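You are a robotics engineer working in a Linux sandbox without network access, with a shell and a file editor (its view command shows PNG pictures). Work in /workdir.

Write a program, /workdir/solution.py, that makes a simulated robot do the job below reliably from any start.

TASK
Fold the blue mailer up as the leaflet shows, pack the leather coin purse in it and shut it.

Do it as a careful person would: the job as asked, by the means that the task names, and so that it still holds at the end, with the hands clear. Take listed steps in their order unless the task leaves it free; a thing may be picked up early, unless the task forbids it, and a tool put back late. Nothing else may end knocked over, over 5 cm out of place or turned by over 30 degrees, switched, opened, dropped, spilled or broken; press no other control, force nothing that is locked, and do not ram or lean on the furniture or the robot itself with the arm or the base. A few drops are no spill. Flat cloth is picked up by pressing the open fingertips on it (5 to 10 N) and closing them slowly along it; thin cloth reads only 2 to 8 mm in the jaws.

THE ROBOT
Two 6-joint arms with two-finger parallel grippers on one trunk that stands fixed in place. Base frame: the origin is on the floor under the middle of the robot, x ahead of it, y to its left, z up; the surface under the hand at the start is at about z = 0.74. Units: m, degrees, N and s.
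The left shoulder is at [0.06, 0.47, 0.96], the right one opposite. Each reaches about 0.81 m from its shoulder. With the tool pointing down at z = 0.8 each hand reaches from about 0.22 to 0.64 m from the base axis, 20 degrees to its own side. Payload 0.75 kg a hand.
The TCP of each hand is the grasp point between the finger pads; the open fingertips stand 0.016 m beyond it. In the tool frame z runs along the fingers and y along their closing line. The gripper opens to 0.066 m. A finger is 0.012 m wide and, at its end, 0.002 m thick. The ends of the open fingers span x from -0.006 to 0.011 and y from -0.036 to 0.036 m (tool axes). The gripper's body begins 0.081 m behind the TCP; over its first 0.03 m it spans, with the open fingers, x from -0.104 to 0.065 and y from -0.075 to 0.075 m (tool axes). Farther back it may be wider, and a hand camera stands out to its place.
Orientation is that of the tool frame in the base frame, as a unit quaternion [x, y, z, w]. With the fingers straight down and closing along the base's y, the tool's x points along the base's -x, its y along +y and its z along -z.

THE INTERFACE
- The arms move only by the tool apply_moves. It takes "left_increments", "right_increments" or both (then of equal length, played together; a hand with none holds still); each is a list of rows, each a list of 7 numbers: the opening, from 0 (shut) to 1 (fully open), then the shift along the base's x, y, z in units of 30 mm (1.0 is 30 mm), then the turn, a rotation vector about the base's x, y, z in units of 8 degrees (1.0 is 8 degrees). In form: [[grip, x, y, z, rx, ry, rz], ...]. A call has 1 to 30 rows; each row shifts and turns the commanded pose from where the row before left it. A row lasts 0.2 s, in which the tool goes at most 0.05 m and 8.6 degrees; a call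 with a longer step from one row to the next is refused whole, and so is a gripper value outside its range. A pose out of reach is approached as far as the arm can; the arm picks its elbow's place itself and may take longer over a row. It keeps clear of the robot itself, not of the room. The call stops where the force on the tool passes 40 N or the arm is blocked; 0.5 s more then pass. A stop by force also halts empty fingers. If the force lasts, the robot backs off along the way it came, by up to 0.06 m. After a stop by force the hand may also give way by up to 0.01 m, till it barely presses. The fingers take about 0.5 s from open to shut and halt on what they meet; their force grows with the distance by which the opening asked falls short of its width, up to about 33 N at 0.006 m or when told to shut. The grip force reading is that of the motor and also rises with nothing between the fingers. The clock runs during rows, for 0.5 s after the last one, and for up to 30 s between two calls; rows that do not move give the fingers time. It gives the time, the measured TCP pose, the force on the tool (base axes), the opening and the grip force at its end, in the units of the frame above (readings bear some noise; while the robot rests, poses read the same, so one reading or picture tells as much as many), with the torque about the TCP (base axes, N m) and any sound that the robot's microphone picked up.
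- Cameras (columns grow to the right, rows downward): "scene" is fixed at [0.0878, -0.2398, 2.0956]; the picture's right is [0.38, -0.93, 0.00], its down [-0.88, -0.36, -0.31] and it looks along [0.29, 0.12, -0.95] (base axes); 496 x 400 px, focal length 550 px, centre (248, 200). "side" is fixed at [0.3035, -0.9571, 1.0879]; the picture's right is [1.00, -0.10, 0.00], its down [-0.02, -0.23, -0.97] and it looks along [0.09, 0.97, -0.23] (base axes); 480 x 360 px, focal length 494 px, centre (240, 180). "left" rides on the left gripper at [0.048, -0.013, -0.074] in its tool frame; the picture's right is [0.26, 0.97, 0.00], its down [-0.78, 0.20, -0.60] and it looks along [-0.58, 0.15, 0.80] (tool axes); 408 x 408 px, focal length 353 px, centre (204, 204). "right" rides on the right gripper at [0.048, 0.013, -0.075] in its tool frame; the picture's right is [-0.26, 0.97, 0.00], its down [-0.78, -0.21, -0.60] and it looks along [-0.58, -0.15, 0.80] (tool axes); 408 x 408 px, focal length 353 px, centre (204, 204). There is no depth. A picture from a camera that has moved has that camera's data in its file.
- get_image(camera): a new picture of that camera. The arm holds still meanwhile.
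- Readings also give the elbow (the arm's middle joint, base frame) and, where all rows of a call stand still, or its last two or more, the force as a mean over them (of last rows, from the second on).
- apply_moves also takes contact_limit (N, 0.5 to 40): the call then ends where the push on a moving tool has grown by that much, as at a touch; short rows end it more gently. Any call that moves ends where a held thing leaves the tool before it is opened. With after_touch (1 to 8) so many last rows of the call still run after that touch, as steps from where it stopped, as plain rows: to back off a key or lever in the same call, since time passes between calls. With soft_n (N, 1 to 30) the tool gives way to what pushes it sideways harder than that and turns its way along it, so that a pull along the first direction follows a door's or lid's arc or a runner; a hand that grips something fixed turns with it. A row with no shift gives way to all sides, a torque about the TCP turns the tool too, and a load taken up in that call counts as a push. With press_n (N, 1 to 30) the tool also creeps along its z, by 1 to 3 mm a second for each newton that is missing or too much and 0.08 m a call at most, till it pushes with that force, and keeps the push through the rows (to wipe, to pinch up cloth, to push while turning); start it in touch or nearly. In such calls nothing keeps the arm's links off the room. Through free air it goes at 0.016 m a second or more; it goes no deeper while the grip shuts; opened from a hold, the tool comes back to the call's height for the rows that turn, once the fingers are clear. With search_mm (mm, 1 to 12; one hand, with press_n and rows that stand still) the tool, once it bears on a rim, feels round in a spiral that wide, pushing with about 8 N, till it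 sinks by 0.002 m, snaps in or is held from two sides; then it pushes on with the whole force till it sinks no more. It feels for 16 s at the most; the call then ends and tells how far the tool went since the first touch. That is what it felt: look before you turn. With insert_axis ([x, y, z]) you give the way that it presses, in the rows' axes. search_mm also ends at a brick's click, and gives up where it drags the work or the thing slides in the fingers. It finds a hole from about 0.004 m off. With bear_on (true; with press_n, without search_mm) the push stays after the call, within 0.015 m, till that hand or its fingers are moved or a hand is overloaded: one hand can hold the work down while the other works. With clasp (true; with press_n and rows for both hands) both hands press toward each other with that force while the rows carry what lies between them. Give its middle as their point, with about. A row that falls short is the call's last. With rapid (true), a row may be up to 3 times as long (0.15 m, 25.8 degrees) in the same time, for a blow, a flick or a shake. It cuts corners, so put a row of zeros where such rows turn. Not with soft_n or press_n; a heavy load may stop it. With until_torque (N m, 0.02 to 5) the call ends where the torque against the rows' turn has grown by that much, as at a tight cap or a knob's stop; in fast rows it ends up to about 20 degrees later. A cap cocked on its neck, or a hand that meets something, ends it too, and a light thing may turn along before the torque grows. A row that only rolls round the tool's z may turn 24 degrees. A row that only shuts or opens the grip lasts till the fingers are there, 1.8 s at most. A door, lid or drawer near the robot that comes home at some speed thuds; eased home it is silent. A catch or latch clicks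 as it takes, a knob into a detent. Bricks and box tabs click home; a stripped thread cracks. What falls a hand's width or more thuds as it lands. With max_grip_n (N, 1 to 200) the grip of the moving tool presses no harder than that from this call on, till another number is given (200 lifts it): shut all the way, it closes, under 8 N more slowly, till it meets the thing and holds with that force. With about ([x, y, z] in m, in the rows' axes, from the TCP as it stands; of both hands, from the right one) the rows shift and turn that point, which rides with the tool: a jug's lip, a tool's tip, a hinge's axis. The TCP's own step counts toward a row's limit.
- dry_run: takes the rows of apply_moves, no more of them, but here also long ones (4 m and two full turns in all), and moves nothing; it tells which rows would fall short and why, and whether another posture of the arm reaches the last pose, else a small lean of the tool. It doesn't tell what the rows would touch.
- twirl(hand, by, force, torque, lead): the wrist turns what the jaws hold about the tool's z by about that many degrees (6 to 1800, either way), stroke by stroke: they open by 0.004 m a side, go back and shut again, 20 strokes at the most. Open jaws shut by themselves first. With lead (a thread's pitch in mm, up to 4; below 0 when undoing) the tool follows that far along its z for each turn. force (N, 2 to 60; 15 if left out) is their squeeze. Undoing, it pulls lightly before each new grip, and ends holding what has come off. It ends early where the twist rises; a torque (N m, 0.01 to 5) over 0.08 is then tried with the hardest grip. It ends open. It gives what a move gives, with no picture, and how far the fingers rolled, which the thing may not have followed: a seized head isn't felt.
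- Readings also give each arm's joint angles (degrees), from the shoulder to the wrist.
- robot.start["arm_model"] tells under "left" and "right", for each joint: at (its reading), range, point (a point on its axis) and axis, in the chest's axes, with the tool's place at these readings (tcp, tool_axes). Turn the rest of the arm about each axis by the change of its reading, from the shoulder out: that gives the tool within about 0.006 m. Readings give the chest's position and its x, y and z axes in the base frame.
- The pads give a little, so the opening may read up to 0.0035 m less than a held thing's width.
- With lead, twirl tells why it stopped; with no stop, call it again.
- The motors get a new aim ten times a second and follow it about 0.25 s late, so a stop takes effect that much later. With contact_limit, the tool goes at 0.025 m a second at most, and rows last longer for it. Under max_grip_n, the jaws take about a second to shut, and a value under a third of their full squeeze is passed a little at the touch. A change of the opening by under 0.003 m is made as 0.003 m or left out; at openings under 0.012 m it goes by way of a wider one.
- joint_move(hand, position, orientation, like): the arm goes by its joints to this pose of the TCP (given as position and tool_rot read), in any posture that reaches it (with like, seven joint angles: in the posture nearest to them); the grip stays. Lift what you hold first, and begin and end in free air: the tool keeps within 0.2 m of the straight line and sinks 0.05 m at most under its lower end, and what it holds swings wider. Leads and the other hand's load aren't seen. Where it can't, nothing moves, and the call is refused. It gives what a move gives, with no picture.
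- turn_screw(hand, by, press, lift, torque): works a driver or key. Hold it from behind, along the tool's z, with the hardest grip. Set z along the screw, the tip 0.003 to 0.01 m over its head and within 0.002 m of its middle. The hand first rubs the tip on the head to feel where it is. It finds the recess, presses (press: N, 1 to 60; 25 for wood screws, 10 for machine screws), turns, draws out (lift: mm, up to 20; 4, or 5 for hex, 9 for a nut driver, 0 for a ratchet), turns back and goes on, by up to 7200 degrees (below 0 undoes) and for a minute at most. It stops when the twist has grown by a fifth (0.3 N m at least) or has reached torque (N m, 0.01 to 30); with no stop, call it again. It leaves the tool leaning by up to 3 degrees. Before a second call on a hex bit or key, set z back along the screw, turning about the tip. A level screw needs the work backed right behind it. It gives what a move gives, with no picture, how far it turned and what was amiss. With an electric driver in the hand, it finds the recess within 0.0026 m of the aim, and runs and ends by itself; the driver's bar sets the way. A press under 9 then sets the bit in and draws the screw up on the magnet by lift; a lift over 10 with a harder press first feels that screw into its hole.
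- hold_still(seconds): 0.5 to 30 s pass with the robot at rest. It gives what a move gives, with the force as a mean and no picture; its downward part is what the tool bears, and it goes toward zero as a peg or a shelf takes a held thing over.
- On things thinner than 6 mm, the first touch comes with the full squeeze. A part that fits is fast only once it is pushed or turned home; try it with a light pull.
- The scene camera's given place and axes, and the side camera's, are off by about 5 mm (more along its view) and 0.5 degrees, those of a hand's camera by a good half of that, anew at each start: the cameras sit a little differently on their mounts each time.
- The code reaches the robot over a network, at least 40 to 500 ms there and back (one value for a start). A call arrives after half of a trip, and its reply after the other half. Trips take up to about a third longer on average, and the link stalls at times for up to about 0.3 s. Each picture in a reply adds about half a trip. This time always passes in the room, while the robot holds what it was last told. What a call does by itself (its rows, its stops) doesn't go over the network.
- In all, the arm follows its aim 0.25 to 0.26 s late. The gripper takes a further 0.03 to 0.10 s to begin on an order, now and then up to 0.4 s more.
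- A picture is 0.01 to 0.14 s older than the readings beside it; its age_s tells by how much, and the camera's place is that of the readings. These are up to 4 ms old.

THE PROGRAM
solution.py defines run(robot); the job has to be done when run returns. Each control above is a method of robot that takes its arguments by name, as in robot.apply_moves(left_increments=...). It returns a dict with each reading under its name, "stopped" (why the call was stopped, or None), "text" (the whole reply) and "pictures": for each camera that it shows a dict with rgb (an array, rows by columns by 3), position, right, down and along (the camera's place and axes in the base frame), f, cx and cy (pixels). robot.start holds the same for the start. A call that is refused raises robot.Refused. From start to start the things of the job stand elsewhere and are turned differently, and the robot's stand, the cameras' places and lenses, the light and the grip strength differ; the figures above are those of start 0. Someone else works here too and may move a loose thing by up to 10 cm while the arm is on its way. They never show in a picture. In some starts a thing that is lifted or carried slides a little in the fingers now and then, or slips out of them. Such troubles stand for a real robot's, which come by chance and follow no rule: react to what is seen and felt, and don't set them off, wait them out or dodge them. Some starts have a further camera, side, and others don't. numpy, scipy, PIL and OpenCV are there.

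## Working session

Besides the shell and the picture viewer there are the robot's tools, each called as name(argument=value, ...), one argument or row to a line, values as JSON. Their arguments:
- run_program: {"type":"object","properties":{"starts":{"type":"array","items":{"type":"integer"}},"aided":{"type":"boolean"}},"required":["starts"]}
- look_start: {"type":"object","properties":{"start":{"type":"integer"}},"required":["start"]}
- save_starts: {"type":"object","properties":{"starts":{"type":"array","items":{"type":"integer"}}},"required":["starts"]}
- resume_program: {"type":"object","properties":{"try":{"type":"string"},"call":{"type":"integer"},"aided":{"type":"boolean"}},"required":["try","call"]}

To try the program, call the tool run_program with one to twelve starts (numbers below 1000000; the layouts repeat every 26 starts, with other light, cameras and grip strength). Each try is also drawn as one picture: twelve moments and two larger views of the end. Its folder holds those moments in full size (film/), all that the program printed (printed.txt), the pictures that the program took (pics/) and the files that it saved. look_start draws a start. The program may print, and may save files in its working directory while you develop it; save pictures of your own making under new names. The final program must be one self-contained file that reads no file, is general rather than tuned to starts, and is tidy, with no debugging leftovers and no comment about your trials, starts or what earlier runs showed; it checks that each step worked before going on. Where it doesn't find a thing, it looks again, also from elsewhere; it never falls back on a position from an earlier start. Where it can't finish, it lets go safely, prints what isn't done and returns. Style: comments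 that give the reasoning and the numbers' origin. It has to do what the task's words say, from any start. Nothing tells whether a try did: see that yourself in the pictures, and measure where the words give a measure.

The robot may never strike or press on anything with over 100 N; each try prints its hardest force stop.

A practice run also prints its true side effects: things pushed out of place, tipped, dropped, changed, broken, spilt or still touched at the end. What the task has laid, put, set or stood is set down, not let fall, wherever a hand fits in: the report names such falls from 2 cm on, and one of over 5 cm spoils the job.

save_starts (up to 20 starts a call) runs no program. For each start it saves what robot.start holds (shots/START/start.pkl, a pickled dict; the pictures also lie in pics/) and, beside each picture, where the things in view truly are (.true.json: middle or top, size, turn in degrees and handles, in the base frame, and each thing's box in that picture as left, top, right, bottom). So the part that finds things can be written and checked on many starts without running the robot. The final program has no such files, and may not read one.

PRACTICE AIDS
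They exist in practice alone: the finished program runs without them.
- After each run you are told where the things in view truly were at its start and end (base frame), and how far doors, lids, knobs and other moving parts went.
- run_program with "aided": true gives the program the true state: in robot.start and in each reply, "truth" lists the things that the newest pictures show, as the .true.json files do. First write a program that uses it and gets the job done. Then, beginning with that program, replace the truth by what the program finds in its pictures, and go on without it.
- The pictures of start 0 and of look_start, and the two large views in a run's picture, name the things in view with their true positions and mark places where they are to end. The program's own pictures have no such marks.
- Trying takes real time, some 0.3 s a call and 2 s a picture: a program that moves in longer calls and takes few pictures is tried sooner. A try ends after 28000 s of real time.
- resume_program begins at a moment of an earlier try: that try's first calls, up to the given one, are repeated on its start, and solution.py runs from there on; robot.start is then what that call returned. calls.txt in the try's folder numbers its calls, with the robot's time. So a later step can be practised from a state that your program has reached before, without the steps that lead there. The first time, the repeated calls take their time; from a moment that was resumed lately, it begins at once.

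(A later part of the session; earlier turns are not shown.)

```bash
cd /workdir && cat go.sh && wc -l src/* && cat src/e_steps.py
```

```text
cat src/a_arm.py src/b_model.py src/c_vision.py src/d_moves.py src/e_steps.py src/dev.py src/dev2.py > solution.py
for a in "$@"; do echo "$a" >> solution.py; done
python3 -m py_compile solution.py
  264 src/a_arm.py
  124 src/b_model.py
  368 src/c_vision.py
  220 src/d_moves.py
   77 src/dev.py
   62 src/dev2.py
  580 src/e_steps.py
 1695 total


# ---------------------------------------------------------------- the job
PARK = np.array([500.0, -340.0])     # where the purse waits: beyond the blank, well within the right arm's reach


def rest_angle(most):
    """Card springs back: held at an angle for some seconds, a crease keeps about 0.62 of what is over 13 degrees."""
    return 0.62 * (most - 13)


class Job(Bench):
    # -------- holding and moving the mailer
    def held_by(self, hand):
        """Taking hold shifts the mailer by a few mm; if it is much more, the hand has missed."""
        self.holder = hand
        self.note("hold", hand)
        if self.look() > 14:
            raise Failed("the mailer moved as it was taken hold of")

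    def hold(self, hand, u, v, lean, roll=0, force=24):
        """Pin the card to the table with the shut fingertips. Near the robot's plate the hand leans away from it."""
        for towards in (0, -10, -20, -30):
            R = self.tilt(hand, lean, towards, roll)
            if hand_cloud(self.at(hand, u, v, 1), R, 0)[:, 0].min() > PLATE[0]:
                break
        self.go(**{hand: (self.at(hand, u, v, 20), R, 0)})
        self.rig.move(step=4, **{hand: [(self.at(hand, u, v, 1),)]})
        self.arm[hand].push = -force * UP
        self.rig.move(**{hand: [self.arm[hand].goal()]})
        self.held_by(hand)

    def on_front(self, hand, gap=0, back=0.0):
        R = self.tilt(hand, 46)
        return self.at(hand, 31, -51.2, 29) - back * R[:, 2], R, gap

    def pinch_front(self, hand, force=12):
        """Hold the box by its front wall and press it to the table."""
        self.go(**{hand: self.on_front(hand, 36, 55)})
        self.rig.move(wait=1, **{hand: [self.on_front(hand, 36)]})
        self.rig.move(wait=4, **{hand: [self.on_front(hand)]})
        self.rig.move(**{hand: [(*self.on_front(hand), -force * UP)]})
        self.held_by(hand)

    def release_front(self):
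        hand, self.holder = self.holder, None
        p, R = self.arm[hand].goal()
        self.rig.move(wait=3, **{hand: [(p, R, 0, np.zeros(3)), (p, R, 36)]})
        self.rig.move(**{hand: [(p - 55 * R[:, 2],)]})

    def bring(self, x, y):
        """Square the mailer up to the robot at a place where both arms can work on it."""
        for attempt in range(4):
            if np.hypot(self.m.x - x, self.m.y - y) < 20 and abs(self.m.yaw + 90) < 6:
                return
            start = np.array([self.m.x, self.m.y, self.m.yaw])
            way = [Mailer(*pose) for pose in np.linspace(start, (x, y, -90), 6)]
            if all(self.m.fold[h + " outer"] < 12 for h in HANDS):
                self.slide(way)
            else:
                self.tow(way)
            self.m.x, self.m.y, self.m.yaw = x, y, -90
            self.look()
        raise Failed("the mailer would not be moved")

    def slide(self, way):
        """Drag the blank with a fingertip of each hand on it, as far apart as both can reach."""
        spots = [(155, -15), (150, 30), (110, 10), (60, 0)] + ([(100, 160), (50, 130)] if self.m.fold["back"] < 3 else [])
        paths = {}
        for hand, arm in self.arm.items():
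            for (u, v), lean in product(spots, ((8, 0), (22, 0), (36, 0), (36, 20))):
                path = [(m.at(SIDE[hand] * u, v, 0), leaning(m.yaw, hand, *lean, 90)) for m in way]
                if all(arm.reaches(p, R, 15) and clearance(self.leaflet, p + 30 * UP, R, 0) > 20 for p, R in path):
                    paths[hand] = path
                    break
            else:
                raise Failed(f"the {hand} hand does not reach the blank")
        self.go(**{h: (path[0][0] + 60 * UP, path[0][1], 0) for h, path in paths.items()})
        self.rig.move(**{h: [(path[0][0] + 11 * UP,)] for h, path in paths.items()})
        self.rig.move(step=3, **{h: path[:1] for h, path in paths.items()})
        for hand, path in paths.items():
            self.arm[hand].push = -7 * UP + 3.5 * unit(path[-1][0] - path[0][0])
        self.rig.move(step=10, **paths)
        for hand, arm in self.arm.items():
            self.note("slid", hand)
            arm.push = np.zeros(3)
        self.rig.move(**{h: [arm.goal(), (arm.goal()[0] + 60 * UP,)] for h, arm in self.arm.items()})

    def tow(self, way):
        hand = "left" if self.m.y > 0 else "right"
        self.pinch_front(hand, 0)
        self.rig.move(step=10, **{hand: [(m.at(SIDE[hand] * 31, -51.2, 28), leaning(m.yaw, hand, 46)) for m in way[1:]]})
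        self.release_front()

    # -------- the purse
    def draw_purse(self):
        """Draw a purse that lies too far for an upright hand nearer, with a fingertip on its top."""
        arm, top = self.arm["right"], np.array([*self.purse[:2], TABLE + 22])
        back = unit((arm.points[0] - top) * (1, 1, 0))
        def leant(lean):
            return axes(-sind(lean) * back - cosd(lean) * UP, back)
        lean = next((a for a in range(15, 61, 5) if arm.reaches(top + 40 * UP, leant(a), 10)), None)
        if lean is None:
            raise Failed("the purse is out of reach")
        self.go(right=(top + 40 * UP, leant(lean), 0))
        self.rig.move(step=5, right=[(top,), (top, None, 0, -6 * UP)])
        self.rig.move(step=8, right=[(top + 75 * back, leant(lean - 12), 0, 3 * back - 6 * UP)])
        self.note("drawn", "right")
        self.rise("right", (0, 0, 0), (0, 0, 40))

    def take_purse(self):
        """Grip the purse across its width. Returns the fingertips' pose."""
        rig, arm = self.rig, self.arm["right"]
        self.find_purse()
        for attempt in range(6):
            x, y, yaw = self.purse
            p, yaw = np.array([x, y, TABLE + 10]), yaw % 180 - 180
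            R = axes(-UP, (cosd(yaw), sind(yaw), 0))
            if not arm.reaches(p + 50 * UP, R):
                self.draw_purse()
                self.find_purse()
                continue
            self.go(right=(p + 50 * UP, R, OPEN))
            # A last look from right above: the purse may have been moved meanwhile.
            seen = self.spot_purse("right", p, 30)
            if seen is None or np.linalg.norm(seen[:2] - p[:2]) > 15 or abs(sind(seen[2] - yaw)) > 0.15:
                self.find_purse()
                continue
            p += R[:, 1] * ((seen[:2] - p[:2]) @ R[:2, 1])
            rig.move(step=10, right=[(p + 35 * UP,), (p,)])
            rig.move(wait=5, right=[(p, R, 41)])
            self.note("purse", "right")
            rig.slipped = False
            if self.has_purse():
                return p, R
            rig.move(wait=2, right=[(p, R, OPEN)])
            rig.move(right=[(p + 60 * UP,)])
            self.find_purse()
        raise Failed("the purse could not be gripped")

    def has_purse(self):
        """It is 50 mm wide; empty jaws would close to the 41 mm that they are told."""
        return not self.rig.slipped and 43.5 < self.arm["right"].width < 56

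    def park_purse(self):
        p, R = self.take_purse()
        down, R = np.array([*PARK, p[2]]), axes(-UP, (0, -1, 0))
        self.rig.move(right=[(p + 7 * UP,), (down + 7 * UP, R), (down,)])
        self.rig.move(wait=2, right=[(down, R, OPEN)])
        self.rig.move(right=[(down + 60 * UP,)])
        self.purse = np.array([*PARK, -90])

    def pack(self):
        rig = self.rig
        p, _ = self.take_purse()
        R = turn(np.radians(3) * self.m.frame()[0][:, 0]) @ self.tilt("right", 0)
        def stop(u, v, z, gap=41):
            return self.at("right", u, v, z), R, gap
        # The purse travels low and is lifted only beside the box, to 14 mm over its walls.
        rig.move(right=[(p + 8 * UP,), stop(185, -15, 18)])
        if not self.has_purse():
            raise Failed("the purse slipped")
        rig.move(right=[stop(165, -15, 73), stop(0, -15, 73)])
        self.note("over", "right")
        rig.move(step=8, right=[stop(0, -8, 60), stop(0, 2, 35), stop(0, 2, 13)])
        self.note("in", "right")
        rig.move(wait=3, right=[stop(0, 2, 13, 55)])
        rig.move(step=8, right=[stop(0, 2, 35, 55), stop(0, -12, 70, 55), stop(60, -20, 100, 55)])
        self.note("out", "right")
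        self.purse = np.array([self.m.x, self.m.y, self.m.yaw])

    def packed(self):
        """The floor is 158 by 98 mm and the purse 104 by 50: with its middle this near, it lies on the floor."""
        for camera in ("scene", "right"):
            seen = self.spot_purse(camera, (self.m.x, self.m.y), 90)
            if seen is not None:
                u, v = (seen[:2] - (self.m.x, self.m.y)) @ self.m.frame()[0][:2, :2]
                return abs(u) < 28 and abs(v) < 22 and abs(sind(seen[2] - self.m.yaw)) < 0.45
        return False

    # -------- front and back walls
    def scoop(self, inward, lean_to, lean, roll, gap):
        """A hand whose outer pad faces inward, tipped up by roll, and where that pad's lowest corner is."""
        along = np.cross(inward, UP)
        R = turn(np.radians(roll) * along)
        along = along * np.sign(along @ self.m.frame()[0] @ (*lean_to, 0))
        R = R @ axes(-sind(lean) * along - cosd(lean) * UP, along)
        return R, 5 * R[:, 0] + (-gap / 2 if gap else 2) * R[:, 1] * np.sign(R[:, 1] @ inward)

    def peel(self, hand, hinge, panel, edge, inward, lean_to, lean, top, bends, release=True):
        """Raise a flap that lies low, by friction: a pad is pressed against its edge with 5 N and takes it up.
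        Once the flap is steep it rests against the pad by itself, and the push eases off."""
        rig, arm, m = self.rig, self.arm[hand], self.m
        rest, flat_inward = m.fold[hinge], unit((*inward, 0))
        inward = m.frame()[0] @ flat_inward
        R, corner = self.scoop(inward, lean_to, lean, 5, OPEN)
        height = m.at(*edge, -1, panel)[2] - TABLE
        outside = m.at(*edge, -1, panel) - 5 * inward - corner
        self.loose |= {hinge, panel, *bends}
        self.go(**{hand: (outside + 25 * UP, R, OPEN)})
        rig.move(step=8, **{hand: [(outside + 8 * UP,)]})
        # The table tells how low the fingertip really is.
        rig.move(step=3, **{hand: [(outside - min(height + 3, 12) * UP,)]})
        sink = (arm.pose()[0] - outside)[2] * UP
        def stop(angle, load, off=0.0):
            folds = {hinge: angle, **{name: m.fold[name] + np.clip(angle - rest, 0, most) for name, most in bends.items()}}
            radial = m.frame(panel, folds)[0] @ flat_inward
            return m.at(*edge, -1, panel, folds) + 1.6 * radial - off * inward + sink - corner, R, OPEN, load * radial
        def load(angle):
            return np.interp(angle, (24, 44), (5, 0))
        # The pad clings to the table, and slides up to the edge only as the push down fades.
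        rig.move(**{hand: [(stop(rest, 0)[0], R, OPEN, 6 * inward - (height < 6) * down * UP) for down in (8, 8, 6, 4, 2, 0, 0, -1, -1)]})
        self.note("engaged", hand)
        angles = rest + np.r_[0.5, 1, 2, 3:24:1.5, 24:90:3]
        rig.move(step=8, wait=10 * (top > 40), **{hand: [stop(a, load(a)) for a in (*angles[angles < top], top)]})
        self.note("peeled", hand)
        if release:
            rig.move(**{hand: [stop(0.8 * top, load(top)), stop(0.6 * top, load(top)), stop(0.45 * top, 0, 8)]})
            self.rise(hand, (0, 0, 25))
            m.fold[hinge] = rest_angle(top) - 3

    def fold(self, hand, hinge, panel, edge, lean_to, lean, top, overlap, gap=OPEN, dwell=0, bends={}, load=0, late_roll=0):
        """Fold a flap whose edge is already off the table, with a pad that reaches under that edge."""
        rig, m = self.rig, self.m
        rest = m.fold[hinge]
        inward = -m.frame()[0] @ (*PANELS[hinge][2], 0)
        overlap = min(overlap, m.at(*edge, -1, panel)[2] - TABLE - 1)
        def stop(angle, off=0.0):
            folds = {hinge: angle, **{name: m.fold[name] + np.clip(angle - rest, 0, most) for name, most in bends.items()}}
            frame = m.frame(panel, folds)[0]
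            slope = sum(folds.values())
            roll = np.interp(slope, (50, 80), (20, late_roll))
            R, corner = self.scoop(inward, lean_to, lean, roll, gap)
            down = max(slope, 90 - roll + (0 if gap else np.degrees(np.arctan(0.47 / cosd(lean)))))
            tip = m.at(*edge, -1, panel, folds) + overlap * (cosd(down) * inward - sind(down) * UP)
            push = 0 if off else load * np.clip((angle - rest) / 12, 0, 1)
            return tip + (0.7 - off) * inward - corner, R, gap, push * unit(frame[:, 2] + 0.5 * cosd(min(slope, 90)) * inward)
        first, R = stop(rest, 7)[:2]
        self.loose |= {hinge, panel, *bends}
        self.go(**{hand: (first - (overlap + 20) * R[:, 2], R, gap)})
        rig.move(step=5, **{hand: [(first,), stop(rest)]})
        self.note("under", hand)
        rig.move(step=12, **{hand: [stop(a) for a in np.arange(rest + 3, top, 4)] + [stop(top)]})
        self.note("folded", hand)
        if dwell:
            rig.robot.hold_still(seconds=dwell)
            self.note("folded", hand)
        back = max(rest, rest_angle(top))
        rig.move(**{hand: [stop(a, 1) for a in np.linspace(top - 5, back, 5)] + [stop(back, 5)]})
        p, R = self.arm[hand].goal()
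        rig.move(**{hand: [(p - (overlap + 25) * R[:, 2],)]})
        m.fold[hinge] = back

    def on_lid(self, folds=None, gap=0, back=0.0):
        """The left hand's pinch on the lid, across the left wing."""
        frame = self.m.frame("lid", folds)[0]
        R = axes(frame @ (sind(65), -cosd(65), 0), frame[:, 0])
        return self.m.at(-66, 158, 0, "lid", folds) - back * R[:, 2], R, gap

    def lift_lid(self):
        """Get the far end of the blank off the table, by the left wing."""
        self.hold("right", -40, -6, 42)
        # The first lift only leaves room under the edge for a safer hold in the second.
        for top in (24, 62)[int(self.m.at(-88, 188.9, -1, "left wing")[2] > TABLE + 7):]:
            self.peel("left", "back", "left wing", (-88, 188.9), (0.315, -0.949), (-1, 0), 30, top, {"lid": 13})
        self.rise("right", (0, 0, 30))

    def back_wall(self):
        self.hold("right", 119, -8, 46)
        self.fold("left", "back", "left wing", (-72, 191.5), (-1, 0), 40, 142, 26, gap=0, dwell=20, bends={"lid": 12}, late_roll=20)
        self.rise("right", (0, 0, 20))

    def crease_front(self):
        """Pin the front wall and tip the rest of the box up by the lid: the wall's edge then stays off the table."""
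        rig = self.rig
        self.hold("right", 18, -76, 42, -90)
        self.loose |= {"front", "back", "lid"}
        self.go(left=self.on_lid(gap=40, back=70))
        rig.move(wait=1, left=[self.on_lid(gap=40)])
        rig.move(wait=4, left=[self.on_lid()])
< truncated lines 293-321 >
...", "front", (-30, -98.6), (-1, 0), 15, 140, 9, gap=0, dwell=20, load=4, late_roll=15)
        self.rise("right", (0, 0, 20))

    # -------- ears and side walls
    def ear(self, hand, wall, top=150):
        """One finger sweeps the ear round, low down, so that the wall hardly leans. From square on the
        other finger backs the wall up and the jaws squeeze the ear towards it."""
        m, rig, s, panel = self.m, self.rig, SIDE[hand], f"{hand} {wall} ear"
        behind = 1 if wall == "back" else -1
        B = m.frame()[0]
        def stop(angle, off=0.0):
            radius, z, lean = (np.interp(angle, (70, 150), ends) for ends in ((27, 20), (10, 24), (50, 62)))
            folds = {panel: angle, wall: np.interp(angle, (60, 95), (m.fold[wall], min(90, m.fold[wall] + 5)))}
            pad = m.at(s * (84.2 + radius), behind * (50.2 + z), -1 - off, panel, folds) + 3 * s * sind(min(angle, 90)) * B[:, 0]
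            gap = 44 if angle < 88 else max(12, 2.2 + radius * sind(angle) + np.interp(angle, (112, 135), (8, 0)))
            return pad + behind * gap / 2 * B[:, 1], self.tilt(hand, lean), gap
        rest = m.fold[panel]
        first, R, gap = stop(rest, 18 * cosd(min(rest, 60)))
        self.loose |= {panel, wall}
        self.go(**{hand: (first - 25 * R[:, 2], R, gap)})
        rig.move(step=8, **{hand: [(first,)] + [stop(a) for a in np.arange(rest, 86, 10)]})
        self.note("swept", hand)
        rig.move(step=8, wait=1, **{hand: [stop(a) for a in (90, 90, 105, 120, 135, top)]})
        self.note("squeezed", hand)
        rig.robot.hold_still(seconds=10)
        self.note("squeezed", hand)
        rig.move(**{hand: [stop(a) for a in (135, 120, 105, 90, 87)] + [stop(85, 12)]})
        p, R = self.arm[hand].goal()
        rig.move(**{hand: [(p - 30 * R[:, 2],)]})
        m.fold[panel] = 90

    def ears(self, hand):
        self.pinch_front(OTHER[hand])
        for wall in ("front", "back"):
            if self.m.fold[f"{hand} {wall} ear"] < 76:
                self.ear(hand, wall)
                self.look()
        self.release_front()

    def finger(self, hand, which, u, z, lean, gap):
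        """The pose that has the outer (1) or inner (-1) fingertip at (u, z), with the jaws across the side wall."""
        half = which * gap / 2
        return self.at(hand, u - half * cosd(lean), -18, z + half * sind(lean)), self.tilt(hand, lean, 0, -84), gap, np.zeros(3)

    def raise_side(self, hand):
        """Peel a side flap off the table and push it upright against the ears."""
        rig, s, tip = self.rig, SIDE[hand], partial(self.finger, hand, 1, lean=20, gap=50)
        outer, top, inner = (f"{hand} {name}" for name in ("outer", "top", "inner"))
        self.pinch_front(OTHER[hand])
        self.loose |= {outer, top, inner}
        if self.m.at(s * 185.5, -18, -1, inner)[2] < TABLE + 25:
            for angle, release in ((22, True), (16, False)):
                self.peel(hand, outer, inner, (s * 185.5, -18), (-s, 0), (0, 1), 0, angle, {top: 22, inner: 22}, release)
        else:
            self.go(**{hand: tip(200, 40)})
            rig.move(step=8, **{hand: [tip(195, 8), tip(174, 14), tip(162, 31)]})
        rig.move(step=8, wait=10, **{hand: [tip(145, 46), tip(122, 58), tip(95, 63), tip(72, 62)]})
        self.note("up", hand)
        rig.move(**{hand: [tip(120, 70), tip(160, 115)]})
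        self.m.fold.update({outer: rest_angle(90), top: rest_angle(35)})
        self.release_front()

    def roll_side(self, hand):
        """Roll the inner wall over the ears. The outer finger backs the wall up; the inner one first creases
        the wall's top as far as it goes, so that this crease won't hold the tab up later, then strokes down."""
        rig, tip = self.rig, partial(self.finger, hand, -1)
        def straddle(u, z, outer_z):
            return tip(u, z, np.degrees(np.arctan2(z - outer_z, 86.5 - u)), np.hypot(z - outer_z, 86.5 - u))
        self.loose |= {f"{hand} {name}" for name in ("outer", "top", "inner")}
        self.go(**{hand: tip(152, 100, 25, OPEN)})
        rig.move(step=10, **{hand: [tip(152, 64, 30, OPEN), tip(100, 66, 30, OPEN), tip(58, 63, 35, 57), straddle(48, 61, 39)]})
        self.note("over", hand)
        rig.move(step=4, **{hand: [straddle(60, 54, 38), straddle(70, 48, 38)]})
        self.note("near", hand)
        rig.move(step=3, wait=15, **{hand: [straddle(74.5, 42, 35)]})
        self.note("creased", hand)
        for part in ((72, 33, 28), (71, 24, 22), (72, 17, 17)):
            rig.move(step=4, **{hand: [straddle(*part)]})
            self.note("down", hand)

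    def lock(self, hand):
        """Pinch the rolled wall low down, let the light grip slide down to draw the tab into the slot's mouth,
        and press on the wall's top till the tab clicks home."""
        rig, clicks = self.rig, self.rig.clicks
        R = self.tilt(hand, 0, 0, -84)
        def stop(u, z, gap, down=0):
            return self.at(hand, u, -18, z), R, gap, -down * UP
        rig.move(wait=5, grip=10, **{hand: [stop(83.5, 16, 0)]})
        self.note("pinched", hand)
        rig.move(step=3, wait=2, grip=6, **{hand: [stop(83.5, 7, 0, 12)]})
        self.note("slid", hand)
        rig.move(wait=2, grip=200, **{hand: [stop(83, 10, 0), stop(83, 10, 22)]})
        self.note("open", hand)
        rig.move(wait=1, **{hand: [stop(83, 66, 22), stop(82.5, 66, 3)]})
        self.note("over", hand)
        rig.move(step=3, wait=3, **{hand: [stop(82.5, 50, 3), stop(82.5, 49, 3, 18)]})
        self.note("pressed", hand)
        rig.move(**{hand: [stop(82.5, 75, 3)]})
        self.m.fold.update({f"{hand} {name}": 90 for name in ("outer", "top", "inner")})
        return rig.clicks > clicks

    def side_wall(self, hand):
        self.pinch_front(OTHER[hand])
        self.roll_side(hand)
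        self.clicked[hand] = self.lock(hand)
        self.release_front()

    # -------- the lid
    def on_tuck(self, hand, lid, tuck, gap=0, back=0.0):
        s, folds = SIDE[hand], {"lid": lid, "tuck": tuck}
        frame = self.m.frame("tuck", folds)[0]
        R = axes(frame @ (-s * cosd(15), -sind(15), 0), frame[:, 1])
        return self.m.at(s * 54, 222, 0, "tuck", folds) - back * R[:, 2], R, gap

    def bend_by_tuck(self, hand, gap, bent, rest):
        """Take the tuck flap by its end, hold the lid and the flap at the angles bent, and let go at rest."""
        rig = self.rig
        self.pinch_front(OTHER[hand])
        start = self.m.fold["lid"], self.m.fold["tuck"]
        self.loose |= {"lid", "tuck"}
        self.go(**{hand: self.on_tuck(hand, *start, gap, 50)})
        rig.move(wait=1, **{hand: [self.on_tuck(hand, *start, gap)]})
        rig.move(wait=4, **{hand: [self.on_tuck(hand, *start)]})
        self.note("gripped", hand)
        rig.move(step=10, **{hand: [self.on_tuck(hand, *angles) for angles in np.linspace(start, bent, 19)[1:]]})
        rig.robot.hold_still(seconds=15)
        self.note("bent", hand)
        rig.move(step=10, **{hand: [self.on_tuck(hand, *angles) for angles in np.linspace(bent, rest, 9)]})
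        rig.move(wait=3, **{hand: [self.on_tuck(hand, *rest, 20)]})
        rig.move(**{hand: [self.on_tuck(hand, *rest, 20, 55)]})
        self.m.fold["lid"], self.m.fold["tuck"] = rest
        self.release_front()

    def crease_tuck(self):
        self.bend_by_tuck("right", 36, (0, 130), (0, 70))

    def open_lid(self):
        tuck = self.m.fold["tuck"]
        self.bend_by_tuck("right", 22, (-62, tuck), (-30, tuck))

    def sweep(self, hand, panel, radii, heights, leans, give, top):
        """One finger sweeps a flap round. From square on the other finger backs its wall up and the jaws
        squeeze the flap towards it."""
        m, rig, s = self.m, self.rig, SIDE[hand]
        wall, (crease, _), _, _ = PANELS[panel]
        up, rest = PANELS[wall][2][1], m.fold[panel]
        def stop(angle, off=0.0):
            r = np.interp(angle, (70, 115, top), radii)
            v, lean = (np.interp(angle, (70, 150), ends) for ends in (heights, leans))
            folds = {panel: angle, wall: min(90, m.fold[wall] + np.interp(angle, (0, 15, 60, 95), give))}
            frame = m.frame(wall, folds)[0]
            pad = m.at(crease + s * r, up * v, -1 - off, panel, folds) + 3 * s * sind(min(angle, 90)) * frame[:, 0]
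            gap = 44 if angle < 88 else max(12, 2.2 + r * sind(angle) + np.interp(angle, (112, 135), (8, 0)))
            return pad - gap / 2 * frame[:, 2], axes(frame @ (-s * sind(lean), -up * cosd(lean), 0), s * frame[:, 0]), gap
        first, R, gap = stop(rest, 18 * cosd(min(rest, 60)))
        self.loose |= {panel, wall}
        self.go(**{hand: (first - 25 * R[:, 2], R, gap)})
        rig.move(step=8, **{hand: [(first,)] + [stop(a) for a in np.arange(rest, 46, 10)]})
        self.note("half", hand)
        rig.move(step=8, **{hand: [stop(a) for a in np.arange(55, 86, 10)]})
        self.note("swept", hand)
        rig.move(step=8, wait=1, **{hand: [stop(a) for a in (90, 90, 105, 120, 135, 150, top)]})
        self.note("squeezed", hand)
        rig.robot.hold_still(seconds=12)
        self.note("squeezed", hand)
        rig.move(**{hand: [stop(a) for a in (135, 120, 105, 90, 87)] + [stop(85, 12)]})
        p, R = self.arm[hand].goal()
        rig.move(**{hand: [(p - 30 * R[:, 2],)]})
        m.fold[panel] = 90

    def wing(self, hand):
        self.pinch_front(OTHER[hand])
        self.sweep(hand, hand + " wing", (29, 27, 42), (139, 156), (62, 72), (0, 12, 8, 2), 160)
        self.release_front()

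    def hold_rim(self, force=16):
        R = self.tilt("left", 29)
        self.go(left=(self.at("left", 88, -28, 68), R, 0))
        self.rig.move(step=4, left=[(self.at("left", 88, -28, 49),)])
        self.rig.move(left=[(self.at("left", 88, -28, 49), R, 0, -force * UP)])
        self.held_by("left")

    def shut(self):
        self.hold_rim()
        self.loose |= {"lid", "tuck"}
        m, rig = self.m, self.rig
        B = m.frame()[0]
        def jaws(rear, roll, gap, down=0.0):
            tip = turn(np.radians(roll) * B[:, 0])
            return rear + tip @ (4 * UP - gap / 2 * B[:, 1]), tip @ self.tilt("right", 58), gap, -down * UP
        def push(lid, gap, off=0.0, down=0.0):
            """The rear fingertip lies on the lid, 22 mm behind the tuck's crease."""
            slope = max(lid, 0)
            return jaws(m.at(25, 198.4, -1 - off, "lid", {"lid": lid}) + 22 * B @ (0, sind(slope), -cosd(slope)), 0, gap, down)
        def corner(lid, tuck):
            """The front fingertip lies on the tuck flap, the rear one on the lid."""
            folds, roll = {"lid": lid, "tuck": tuck}, np.interp(tuck, (65, 112), (0, 15))
            front, across, normal = m.at(25, 219.4, -1, "tuck", folds), B @ (0, cosd(roll), sind(roll)), m.frame("lid", folds)[0][:, 2]
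            gap = (m.at(25, 198.4, -1, "lid", folds) - front) @ normal / (across @ normal)
            return jaws(front + gap * across, roll, gap)
        rest = m.fold["lid"]
        first = push(rest, 62, 8)
        self.go(right=(first[0] - 45 * first[1][:, 2], *first[1:3]))
        rig.move(right=[first])
        for part in ((rest, 20), (25, 35), (40, 45), (50, 55)):
            rig.move(step=8, right=[push(a, 62) for a in np.linspace(*part, 4)])
            self.note("pushed", "right")
        rig.move(step=8, wait=2, right=[corner(55, a) for a in (65, 65, 80, 95, 112)])
        self.note("cornered", "right")
        rig.move(step=4, right=[corner(a, 112) for a in (60, 64, 68, 73)])
        self.note("entered", "right")
        rig.move(step=5, right=[push(74, 45), push(78, 50), push(83, 50), push(90, 50)])
        self.note("down", "right")
        rig.move(wait=5, right=[push(90, 50, 0, 12)])
        self.note("pressed", "right")
        rig.move(step=5, wait=2, right=[push(90, 50, 30)])
        self.note("off", "right")
        self.m.fold.update(lid=90, tuck=90)
        self.rise("left", (10, 0, 25))

    # -------- the order of the work
    def steps(self):
        """(what it achieves, whether that is so, how to do it, where the mailer has to lie for it)."""
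        def folded(least, *hinges):
            return lambda: all(self.m.fold[hinge] >= least for hinge in hinges)
        def locked(hand):
            return lambda: self.clicked[hand] and self.m.fold[hand + " outer"] > 82
        near, middle, front, far = self.places
        return [
            ("the purse out of the way", lambda: self.find_purse()[1] < -300, self.park_purse, None),
            ("the lid off the table", lambda: self.m.fold["back"] + self.m.fold["lid"] > 20, self.lift_lid, near),
            ("the back wall up", folded(72, "back"), self.back_wall, middle),
            ("the front wall creased", folded(9, "front"), self.crease_front, front),
            ("the front wall half up", folded(28, "front"), self.lift_front, front),
            ("the front wall up", folded(72, "front"), self.front_wall, front),
            *[(f"the {h} ears in", folded(76, h + " front ear", h + " back ear"), partial(self.ears, h), far) for h in HANDS],
            *[(f"the {h} wall up", folded(35, h + " outer"), partial(self.raise_side, h), far) for h in HANDS],
            *[(f"the {h} wall rolled and locked", locked(h), partial(self.side_wall, h), far) for h in HANDS],
            ("the tuck flap folded", folded(58, "tuck"), self.crease_tuck, far),
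            *[(f"the {h} wing folded", folded(83, h + " wing"), partial(self.wing, h), far) for h in HANDS[::-1]],
            ("the lid wide open", lambda: self.m.fold["back"] + self.m.fold["lid"] < 68, self.open_lid, far),
            ("the purse packed", self.packed, self.pack, far),
            ("the lid shut", folded(85, "lid"), self.shut, far),
        ]

    def prepare(self):
        self.survey()
        # The table is known to reach as near as the blank lay. The flat blank has to be near for the left
        # hand to get behind its wing, short of the leaflet; the box farther off, clear of the robot's plate.
        edge = self.m.cloud()[:, 0].min()
        def leaflet(y, width):
            return self.leaflet[np.abs(self.leaflet[:, 1] - y) < width, 0].min(initial=np.inf)
        x = max(min(320, leaflet(40, 75) - 253), edge + 35)
        y = 40 + max(0, x - 330)
        self.places = (x, y), (max(x, 285), y), (max(410, edge + 85), 0), (max(min(400, leaflet(0, 240) - 145), edge + 85), 0)
        self.clicked = dict.fromkeys(HANDS, False)

    def achieve(self, name, done, action, place):
        for attempt in range(4):
            if done():
                return
            try:
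                if place:
                    self.bring(*place)
                action()
            except (Failed, self.rig.robot.Refused) as mishap:
                print(f"While getting {name}: {mishap}")
                self.note("MISHAP %s" % mishap)
                self.back_off()
            self.look()
        if not done():
            raise Failed(f"four attempts did not get {name}")
```

```bash
cd /workdir && cat src/d_moves.py && cat t11.py t5.py
```

```text
# ---------------------------------------------------------------- getting about and looking
OTHER = {"left": "right", "right": "left"}


def leaning(yaw, hand, lean, towards=0.0, roll=0.0):
    """The hand leans from upright towards its own side (0) or the robot (90). Unrolled, its camera is
    on the low side; rolled by 90 it faces the robot and the fingers close along the lean."""
    s = SIDE[hand]
    d = np.array([s * cosd(towards), -sind(towards), 0])
    R = axes(-sind(lean) * d - cosd(lean) * UP, cosd(lean) * d - sind(lean) * UP)
    return turn(UP * np.radians(yaw)) @ R @ turn(UP * np.radians(s * roll))


class Bench:
    """What is known of the table, and how to get about over it."""

    def __init__(self, robot):
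        self.rig = Rig(robot)
        self.arm = self.rig.arm
        self.m = None                      # the mailer
        self.loose = set()                 # its creases that were worked since the last look
        self.purse = None                  # x, y and yaw, as last seen
        self.leaflet = np.zeros((0, 3))    # points along its foot
        self.holder = None                 # the hand that holds the mailer down
        self.scene_correction = np.eye(4)

    def at(self, hand, u, v, z):
        """A point by the mailer: u towards this hand's side, z above the table."""
        return self.m.at(SIDE[hand] * u, v, z - 1)

    def tilt(self, hand, lean, towards=0.0, roll=0.0):
        return leaning(self.m.yaw, hand, lean, towards, roll)

    def obstacles(self, hand):
        other = self.arm[OTHER[hand]]
        # The leaflet leans back by about 35 degrees; it is taken to stand steeper than that.
        clouds = [hand_cloud(*other.goal(), other.gap)] + [self.leaflet[::2] + (0.55 * z, 0, z) for z in range(0, 300, 12)]
        if self.m:
            clouds.append(self.m.cloud())
        if self.purse is not None:
            clouds.append(block(range(-52, 53, 8), range(-24, 25, 8), [24]) @ turn(UP * np.radians(self.purse[2])).T + (*self.purse[:2], TABLE))
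        return np.vstack(clouds)

    def plan(self, hand, p, R, gap):
        """The shortest of some ways to a pose on which the hand keeps clear of everything."""
        arm, cloud = self.arm[hand], self.obstacles(hand)
        q0, q1 = arm.aim + arm.offset, arm.solve(p, R)
        p0, R0 = arm.goal()
        outward = np.array([0, -SIDE[hand], 0])
        def escapes(q, tip, R):
            shifts = (-50 * R[:, 2], 60 * UP, -100 * R[:, 2], 130 * UP, 90 * outward + 40 * UP, 150 * outward + 80 * UP)
            return [(0, q)] + [(np.linalg.norm(d), arm.placed(q, tip + d)) for d in shifts]
        def leg(a, b, width):
            poses = arm.route(a, b) if a is not b else []
            return [(*pose, width) for pose in poses]
        def room(stops, at_end):
            """Near its ends a way may be as tight as those ends are."""
            return min((clearance(cloud, *stop) - min(10, *(c + 0.15 * np.linalg.norm(stop[0] - tip) - 1 for tip, c in at_end))
                        for stop in stops), default=0)
        at_end = [(p0, clearance(cloud, p0, R0, arm.gap)), (p, clearance(cloud, p, R, gap))]
        outs = [(cost, q, leg(q0, q, arm.gap)) for cost, q in escapes(q0, p0, R0)]
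        ins = [(cost, q, leg(q, q1, gap)) for cost, q in escapes(q1, p, R)]
        outs, ins = ([way for way in ways if room(way[2], at_end) >= 0] for ways in (outs, ins))
        best = (-np.inf, None)
        for out, into in sorted(((a, b) for a in outs for b in ins), key=lambda pair: pair[0][0] + pair[1][0]):
            middle = leg(out[1], into[1], gap)
            best = max(best, (room(middle, at_end), out[2] + middle + into[2]), key=lambda way: way[0])
            if best[0] >= 0:
                break
        if best[0] < -6:
            raise Failed(f"no free way for the {hand} hand")
        return best[1]

    def go(self, **goals):
        self.rig.move(step=40, **{hand: self.plan(hand, *goal[:3]) for hand, goal in goals.items()})

    def rise(self, hand, *by):
        """Stop pushing and move off by these steps: outward, towards the lid and up."""
        arm = self.arm[hand]
        arm.push = np.zeros(3)
        p = arm.goal()[0]
        self.rig.move(**{hand: [(p + self.m.frame()[0] @ (SIDE[hand] * u, v, z),) for u, v, z in by]})
        if hand == self.holder:
            self.holder = None

    def overlook(self, hand, x, y):
        """A pose out of the way, from which the hand's camera sees this spot from the side and above."""
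        return np.array([np.clip(x, 300, 450), y - SIDE[hand] * 250, TABLE + 150]), leaning(-90, hand, 8), OPEN

    def settle(self, goals):
        goals = {h: goal for h, goal in goals.items() if np.linalg.norm(goal[0] - self.arm[h].goal()[0]) > 25 or self.arm[h].gap < OPEN}
        if goals:
            self.go(**goals)
        for hand, arm in self.arm.items():
            if hand != self.holder and not arm.exact:
                self.rig.jump(hand, *arm.goal())

    def aside(self):
        self.settle({h: (np.array([330.0, -SIDE[h] * 420, TABLE + 220]), leaning(-90, h, 8), OPEN) for h in HANDS})

    def view(self, camera):
        arm = self.arm.get(camera)
        return View(self.rig.picture(camera), hand_correction(arm, arm.q, arm.offset, arm.mount) if arm else self.scene_correction)

    def look(self):
        """Withdraw the free hands and see how the mailer stands. Returns how far it has moved."""
        free = [h for h in HANDS if h != self.holder]
        x, y, _ = (self.m.at(0, -51, 0) + self.m.at(0, 198, 0, "lid")) / 2
        self.settle({h: self.overlook(h, x - 20, y) for h in free})
        return self.update([self.view(camera) for camera in ("scene", *free)])

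    def update(self, views):
        before = self.m.at(0, 0, 0)
        self.m, edges = track(self.m, views, sorted(self.loose))
        if edges < 40:
            raise Failed("the mailer is not seen where it was")
        self.loose = set()
        return np.linalg.norm(self.m.at(0, 0, 0) - before)

    def find_blank(self):
        """Find the flat blank in the scene camera's picture or, failing that, in a hand's."""
        self.aside()
        for camera in ("scene", "scene", *HANDS):
            if camera in HANDS:
                self.settle({camera: self.overlook(camera, 380, 0)})
            view = self.view(camera)
            if camera == "scene":
                self.leaflet = leaflet_foot(view)
            *pose, share = locate(view, view.card, mailer_shape(Mailer(0, 0, 0)), np.array([380.0, 0]), 330, np.arange(-270, 90, 5), 5)
            if share > 0.45:
                blank = Mailer(*pose)
                fit(blank, [view], {}, (0.01, 0.001), (5, 3, 2))
                return blank, view
        raise Failed("the mailer was not found")

    def viewpoints(self, hand, count):
        """Poses that show the blank from postures as unlike each other as can be."""
        arm, cloud, poses, postures = self.arm[hand], self.obstacles(hand), [], []
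        for lean, towards, roll, distance in product((0, 18, 36, 52), (-30, 10, 50), range(-90, 91, 45), (260, 330)):
            R = leaning(-90, hand, lean, towards, roll)
            axis = R @ CAMERA_AXIS[hand]
            p = self.m.at(0, 45, 0) - distance * axis - R @ (CAMERA[hand] - TIP)
            if axis[2] < -0.5 and p[2] > TABLE + 75 and arm.reaches(p, R, 25) and clearance(cloud, p, R, OPEN) > 23:
                poses.append((p, R, OPEN))
                postures.append(arm.solve(p, R) * (2, 2, 2, 1, 1.5, 0.7))
        apart = np.linalg.norm(np.array(postures)[:, None] - postures, axis=2)
        chosen = [int(apart.sum(1).argmax())]
        while len(chosen) < min(count, len(poses)):
            chosen.append(int(apart[chosen].min(0).argmax()))
        tour = [chosen.pop(0)]
        while chosen:
            tour.append(chosen.pop(int(apart[tour[-1], chosen].argmin())))
        return [poses[k] for k in tour]

    def survey(self):
        """Find the blank and use it as a gauge: the hands are read up to 20 mm from where they are, and
        the folds need about 2 mm."""
        for hand, arm in self.arm.items():
            self.rig.jump(hand, *arm.pose())
        self.m, _ = self.find_blank()
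        for attempt in range(3):
            before, sightings = self.m, []
            for hand, arm in self.arm.items():
                for pose in self.viewpoints(hand, 10):
                    self.go(**{hand: pose})
                    view = self.view(hand)
                    information = register(self.m, view)
                    if information is not None:
                        sightings.append((hand, arm.q.copy(), view, information))
                self.aside()
            self.m, view = self.find_blank()
            moved = np.linalg.norm(self.m.at(0, 150, 0) - before.at(0, 150, 0)) + np.linalg.norm(self.m.at(0, 0, 0) - before.at(0, 0, 0))
            if moved < 5 and all(sum(h == hand for h, *_ in sightings) >= 5 for hand in HANDS):
                break
        else:
            raise Failed("the arms could not be gauged on the blank")
        motion, misfit = adjust(self.arm, sightings, before.at(0, 0, 0))
        self.note("gauged %d %s" % (len(sightings), misfit.round(1)))
        x, y, *_ = motion @ (*before.at(0, 0, 0), 1)
        self.m = Mailer(x, y, before.yaw + np.degrees(rotvec(motion[:3, :3])[2]))
        view = self.view("scene")
        view.place = motion @ view.place
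        fit(self.m.copy(), [view], {}, (8, 0.5), (4, 3, 2, 2), (1e-3,) * 3)
        self.scene_correction = view.place @ np.linalg.inv(view.given)
        self.leaflet = leaflet_foot(view)

    def spot_purse(self, camera, near, reach):
        view = self.view(camera)
        x, y, yaw, _ = locate(view, view.orange, purse_shape, np.array(near[:2]), reach, np.arange(-180, 0, 6), 3)
        *pose, share = locate(view, view.orange, purse_shape, np.array([x, y]), 10, yaw + np.arange(-6, 7, 1.5), 1)
        self.note("purse %s %s %.2f" % (camera, np.round(pose), share))
        return np.array(pose) if share > 0.3 else None

    def find_purse(self):
        """Look where the purse was or the scene camera shows it, then all over the table."""
        hints = [self.purse, self.spot_purse("scene", (460, -130), 330)]
        for x, y in [hint[:2] for hint in hints[::-1] if hint is not None] + [(450, -150), (450, -330), (330, -250), (450, 30)]:
            self.settle({"right": self.overlook("right", x, y)})
            found = self.spot_purse("right", (x, y), 170)
            if found is not None:
                self.purse = found
                return found
        raise Failed("the purse was not found")

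    def back_off(self):
        """After a mishap: let go and draw the hands back the way their fingers point."""
        self.holder = None
        for hand, arm in self.arm.items():
            arm.forget_command()
            p, R = arm.goal()
            if p[2] > TABLE + 120 and clearance(self.obstacles(hand), p, R, arm.gap) > 23:
                continue
            gap = min(OPEN, max(arm.gap, arm.width + 12))
            for stops in ([(p + 2 * UP, R, gap)] * 3, [(p - 70 * R[:, 2] + 5 * UP,)]):
                try:
                    self.rig.move(step=10, **{hand: stops})
                except (Failed, self.rig.robot.Refused):
                    arm.forget_command()
exec(open('dry.py').read())
j=D(3);j.prepare();print(np.degrees(j.arm['left'].limits).round())
for x in (355,420):
  j.m=Mailer(x,0,-90)
  for roll in (-84,-76):
    for a in ((152,100,25,66),(152,64,30,66),(152,64,22,66),(100,66,30,66),(100,66,25,66),(58,63,35,57),(48,61,30,44),(74,42,30,14)):
        u,z,lean,gap=a;p=j.at('left',u+gap/2*cosd(lean),-18,z-gap/2*sind(lean))
        print(x,roll,a,np.degrees(j.arm['left'].solve(p,j.tilt('left',lean,0,roll))).round()[3:],end=' | ')
    print()
exec(open('dry.py').read())
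import sys
for n in map(int,sys.argv[1:]):
    j=D(n);j.prepare();out=f'{n} {np.round(j.places).ravel()}'+j.report('aside')
    try:
        for h in ():
            V=j.viewpoints(h,10);out+=f' v{len(V)}'
            for p in V: j.go(**{h:p})
            j.aside()
        out+=j.report('cal');j.look()
        j.park_purse();out+=j.report('park');j.look()
        j.bring(*j.places[0]);out+=j.report('slide')
        j.lift_lid();out+=j.report('lift');j.look()
        j.bring(*j.places[1]);j.back_wall();out+=j.report('back');j.look();j.bring(*j.places[2]);out+=j.report('slide2')
        j.crease_front();out+=j.report('crease');j.look();j.lift_front();out+=j.report('lf');j.look();j.front_wall();out+=j.report('fw');j.look()
        j.bring(*j.places[3]);out+=j.report('slide3')
        for h in HANDS: j.ears(h);out+=j.report('ears'+h[0]);j.look()
        for h in HANDS: j.raise_side(h);out+=j.report("raise"+h[0]);j.look()
        for h in HANDS: j.side_wall(h);out+=j.report("side"+h[0]);j.look()
        j.m.fold.update(back=90,front=90);j.crease_tuck();out+=j.report('tuck');j.look()
        for h in HANDS: j.wing(h);out+=j.report('wing'+h[0]);j.look()
        j.open_lid();out+=j.report('open');j.look();j.pack();out+=j.report('pack');j.look();j.shut();out+=j.report('shut')
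    except Failed as e: out+=' FAILED '+str(e)
    print(out,flush=True)
```

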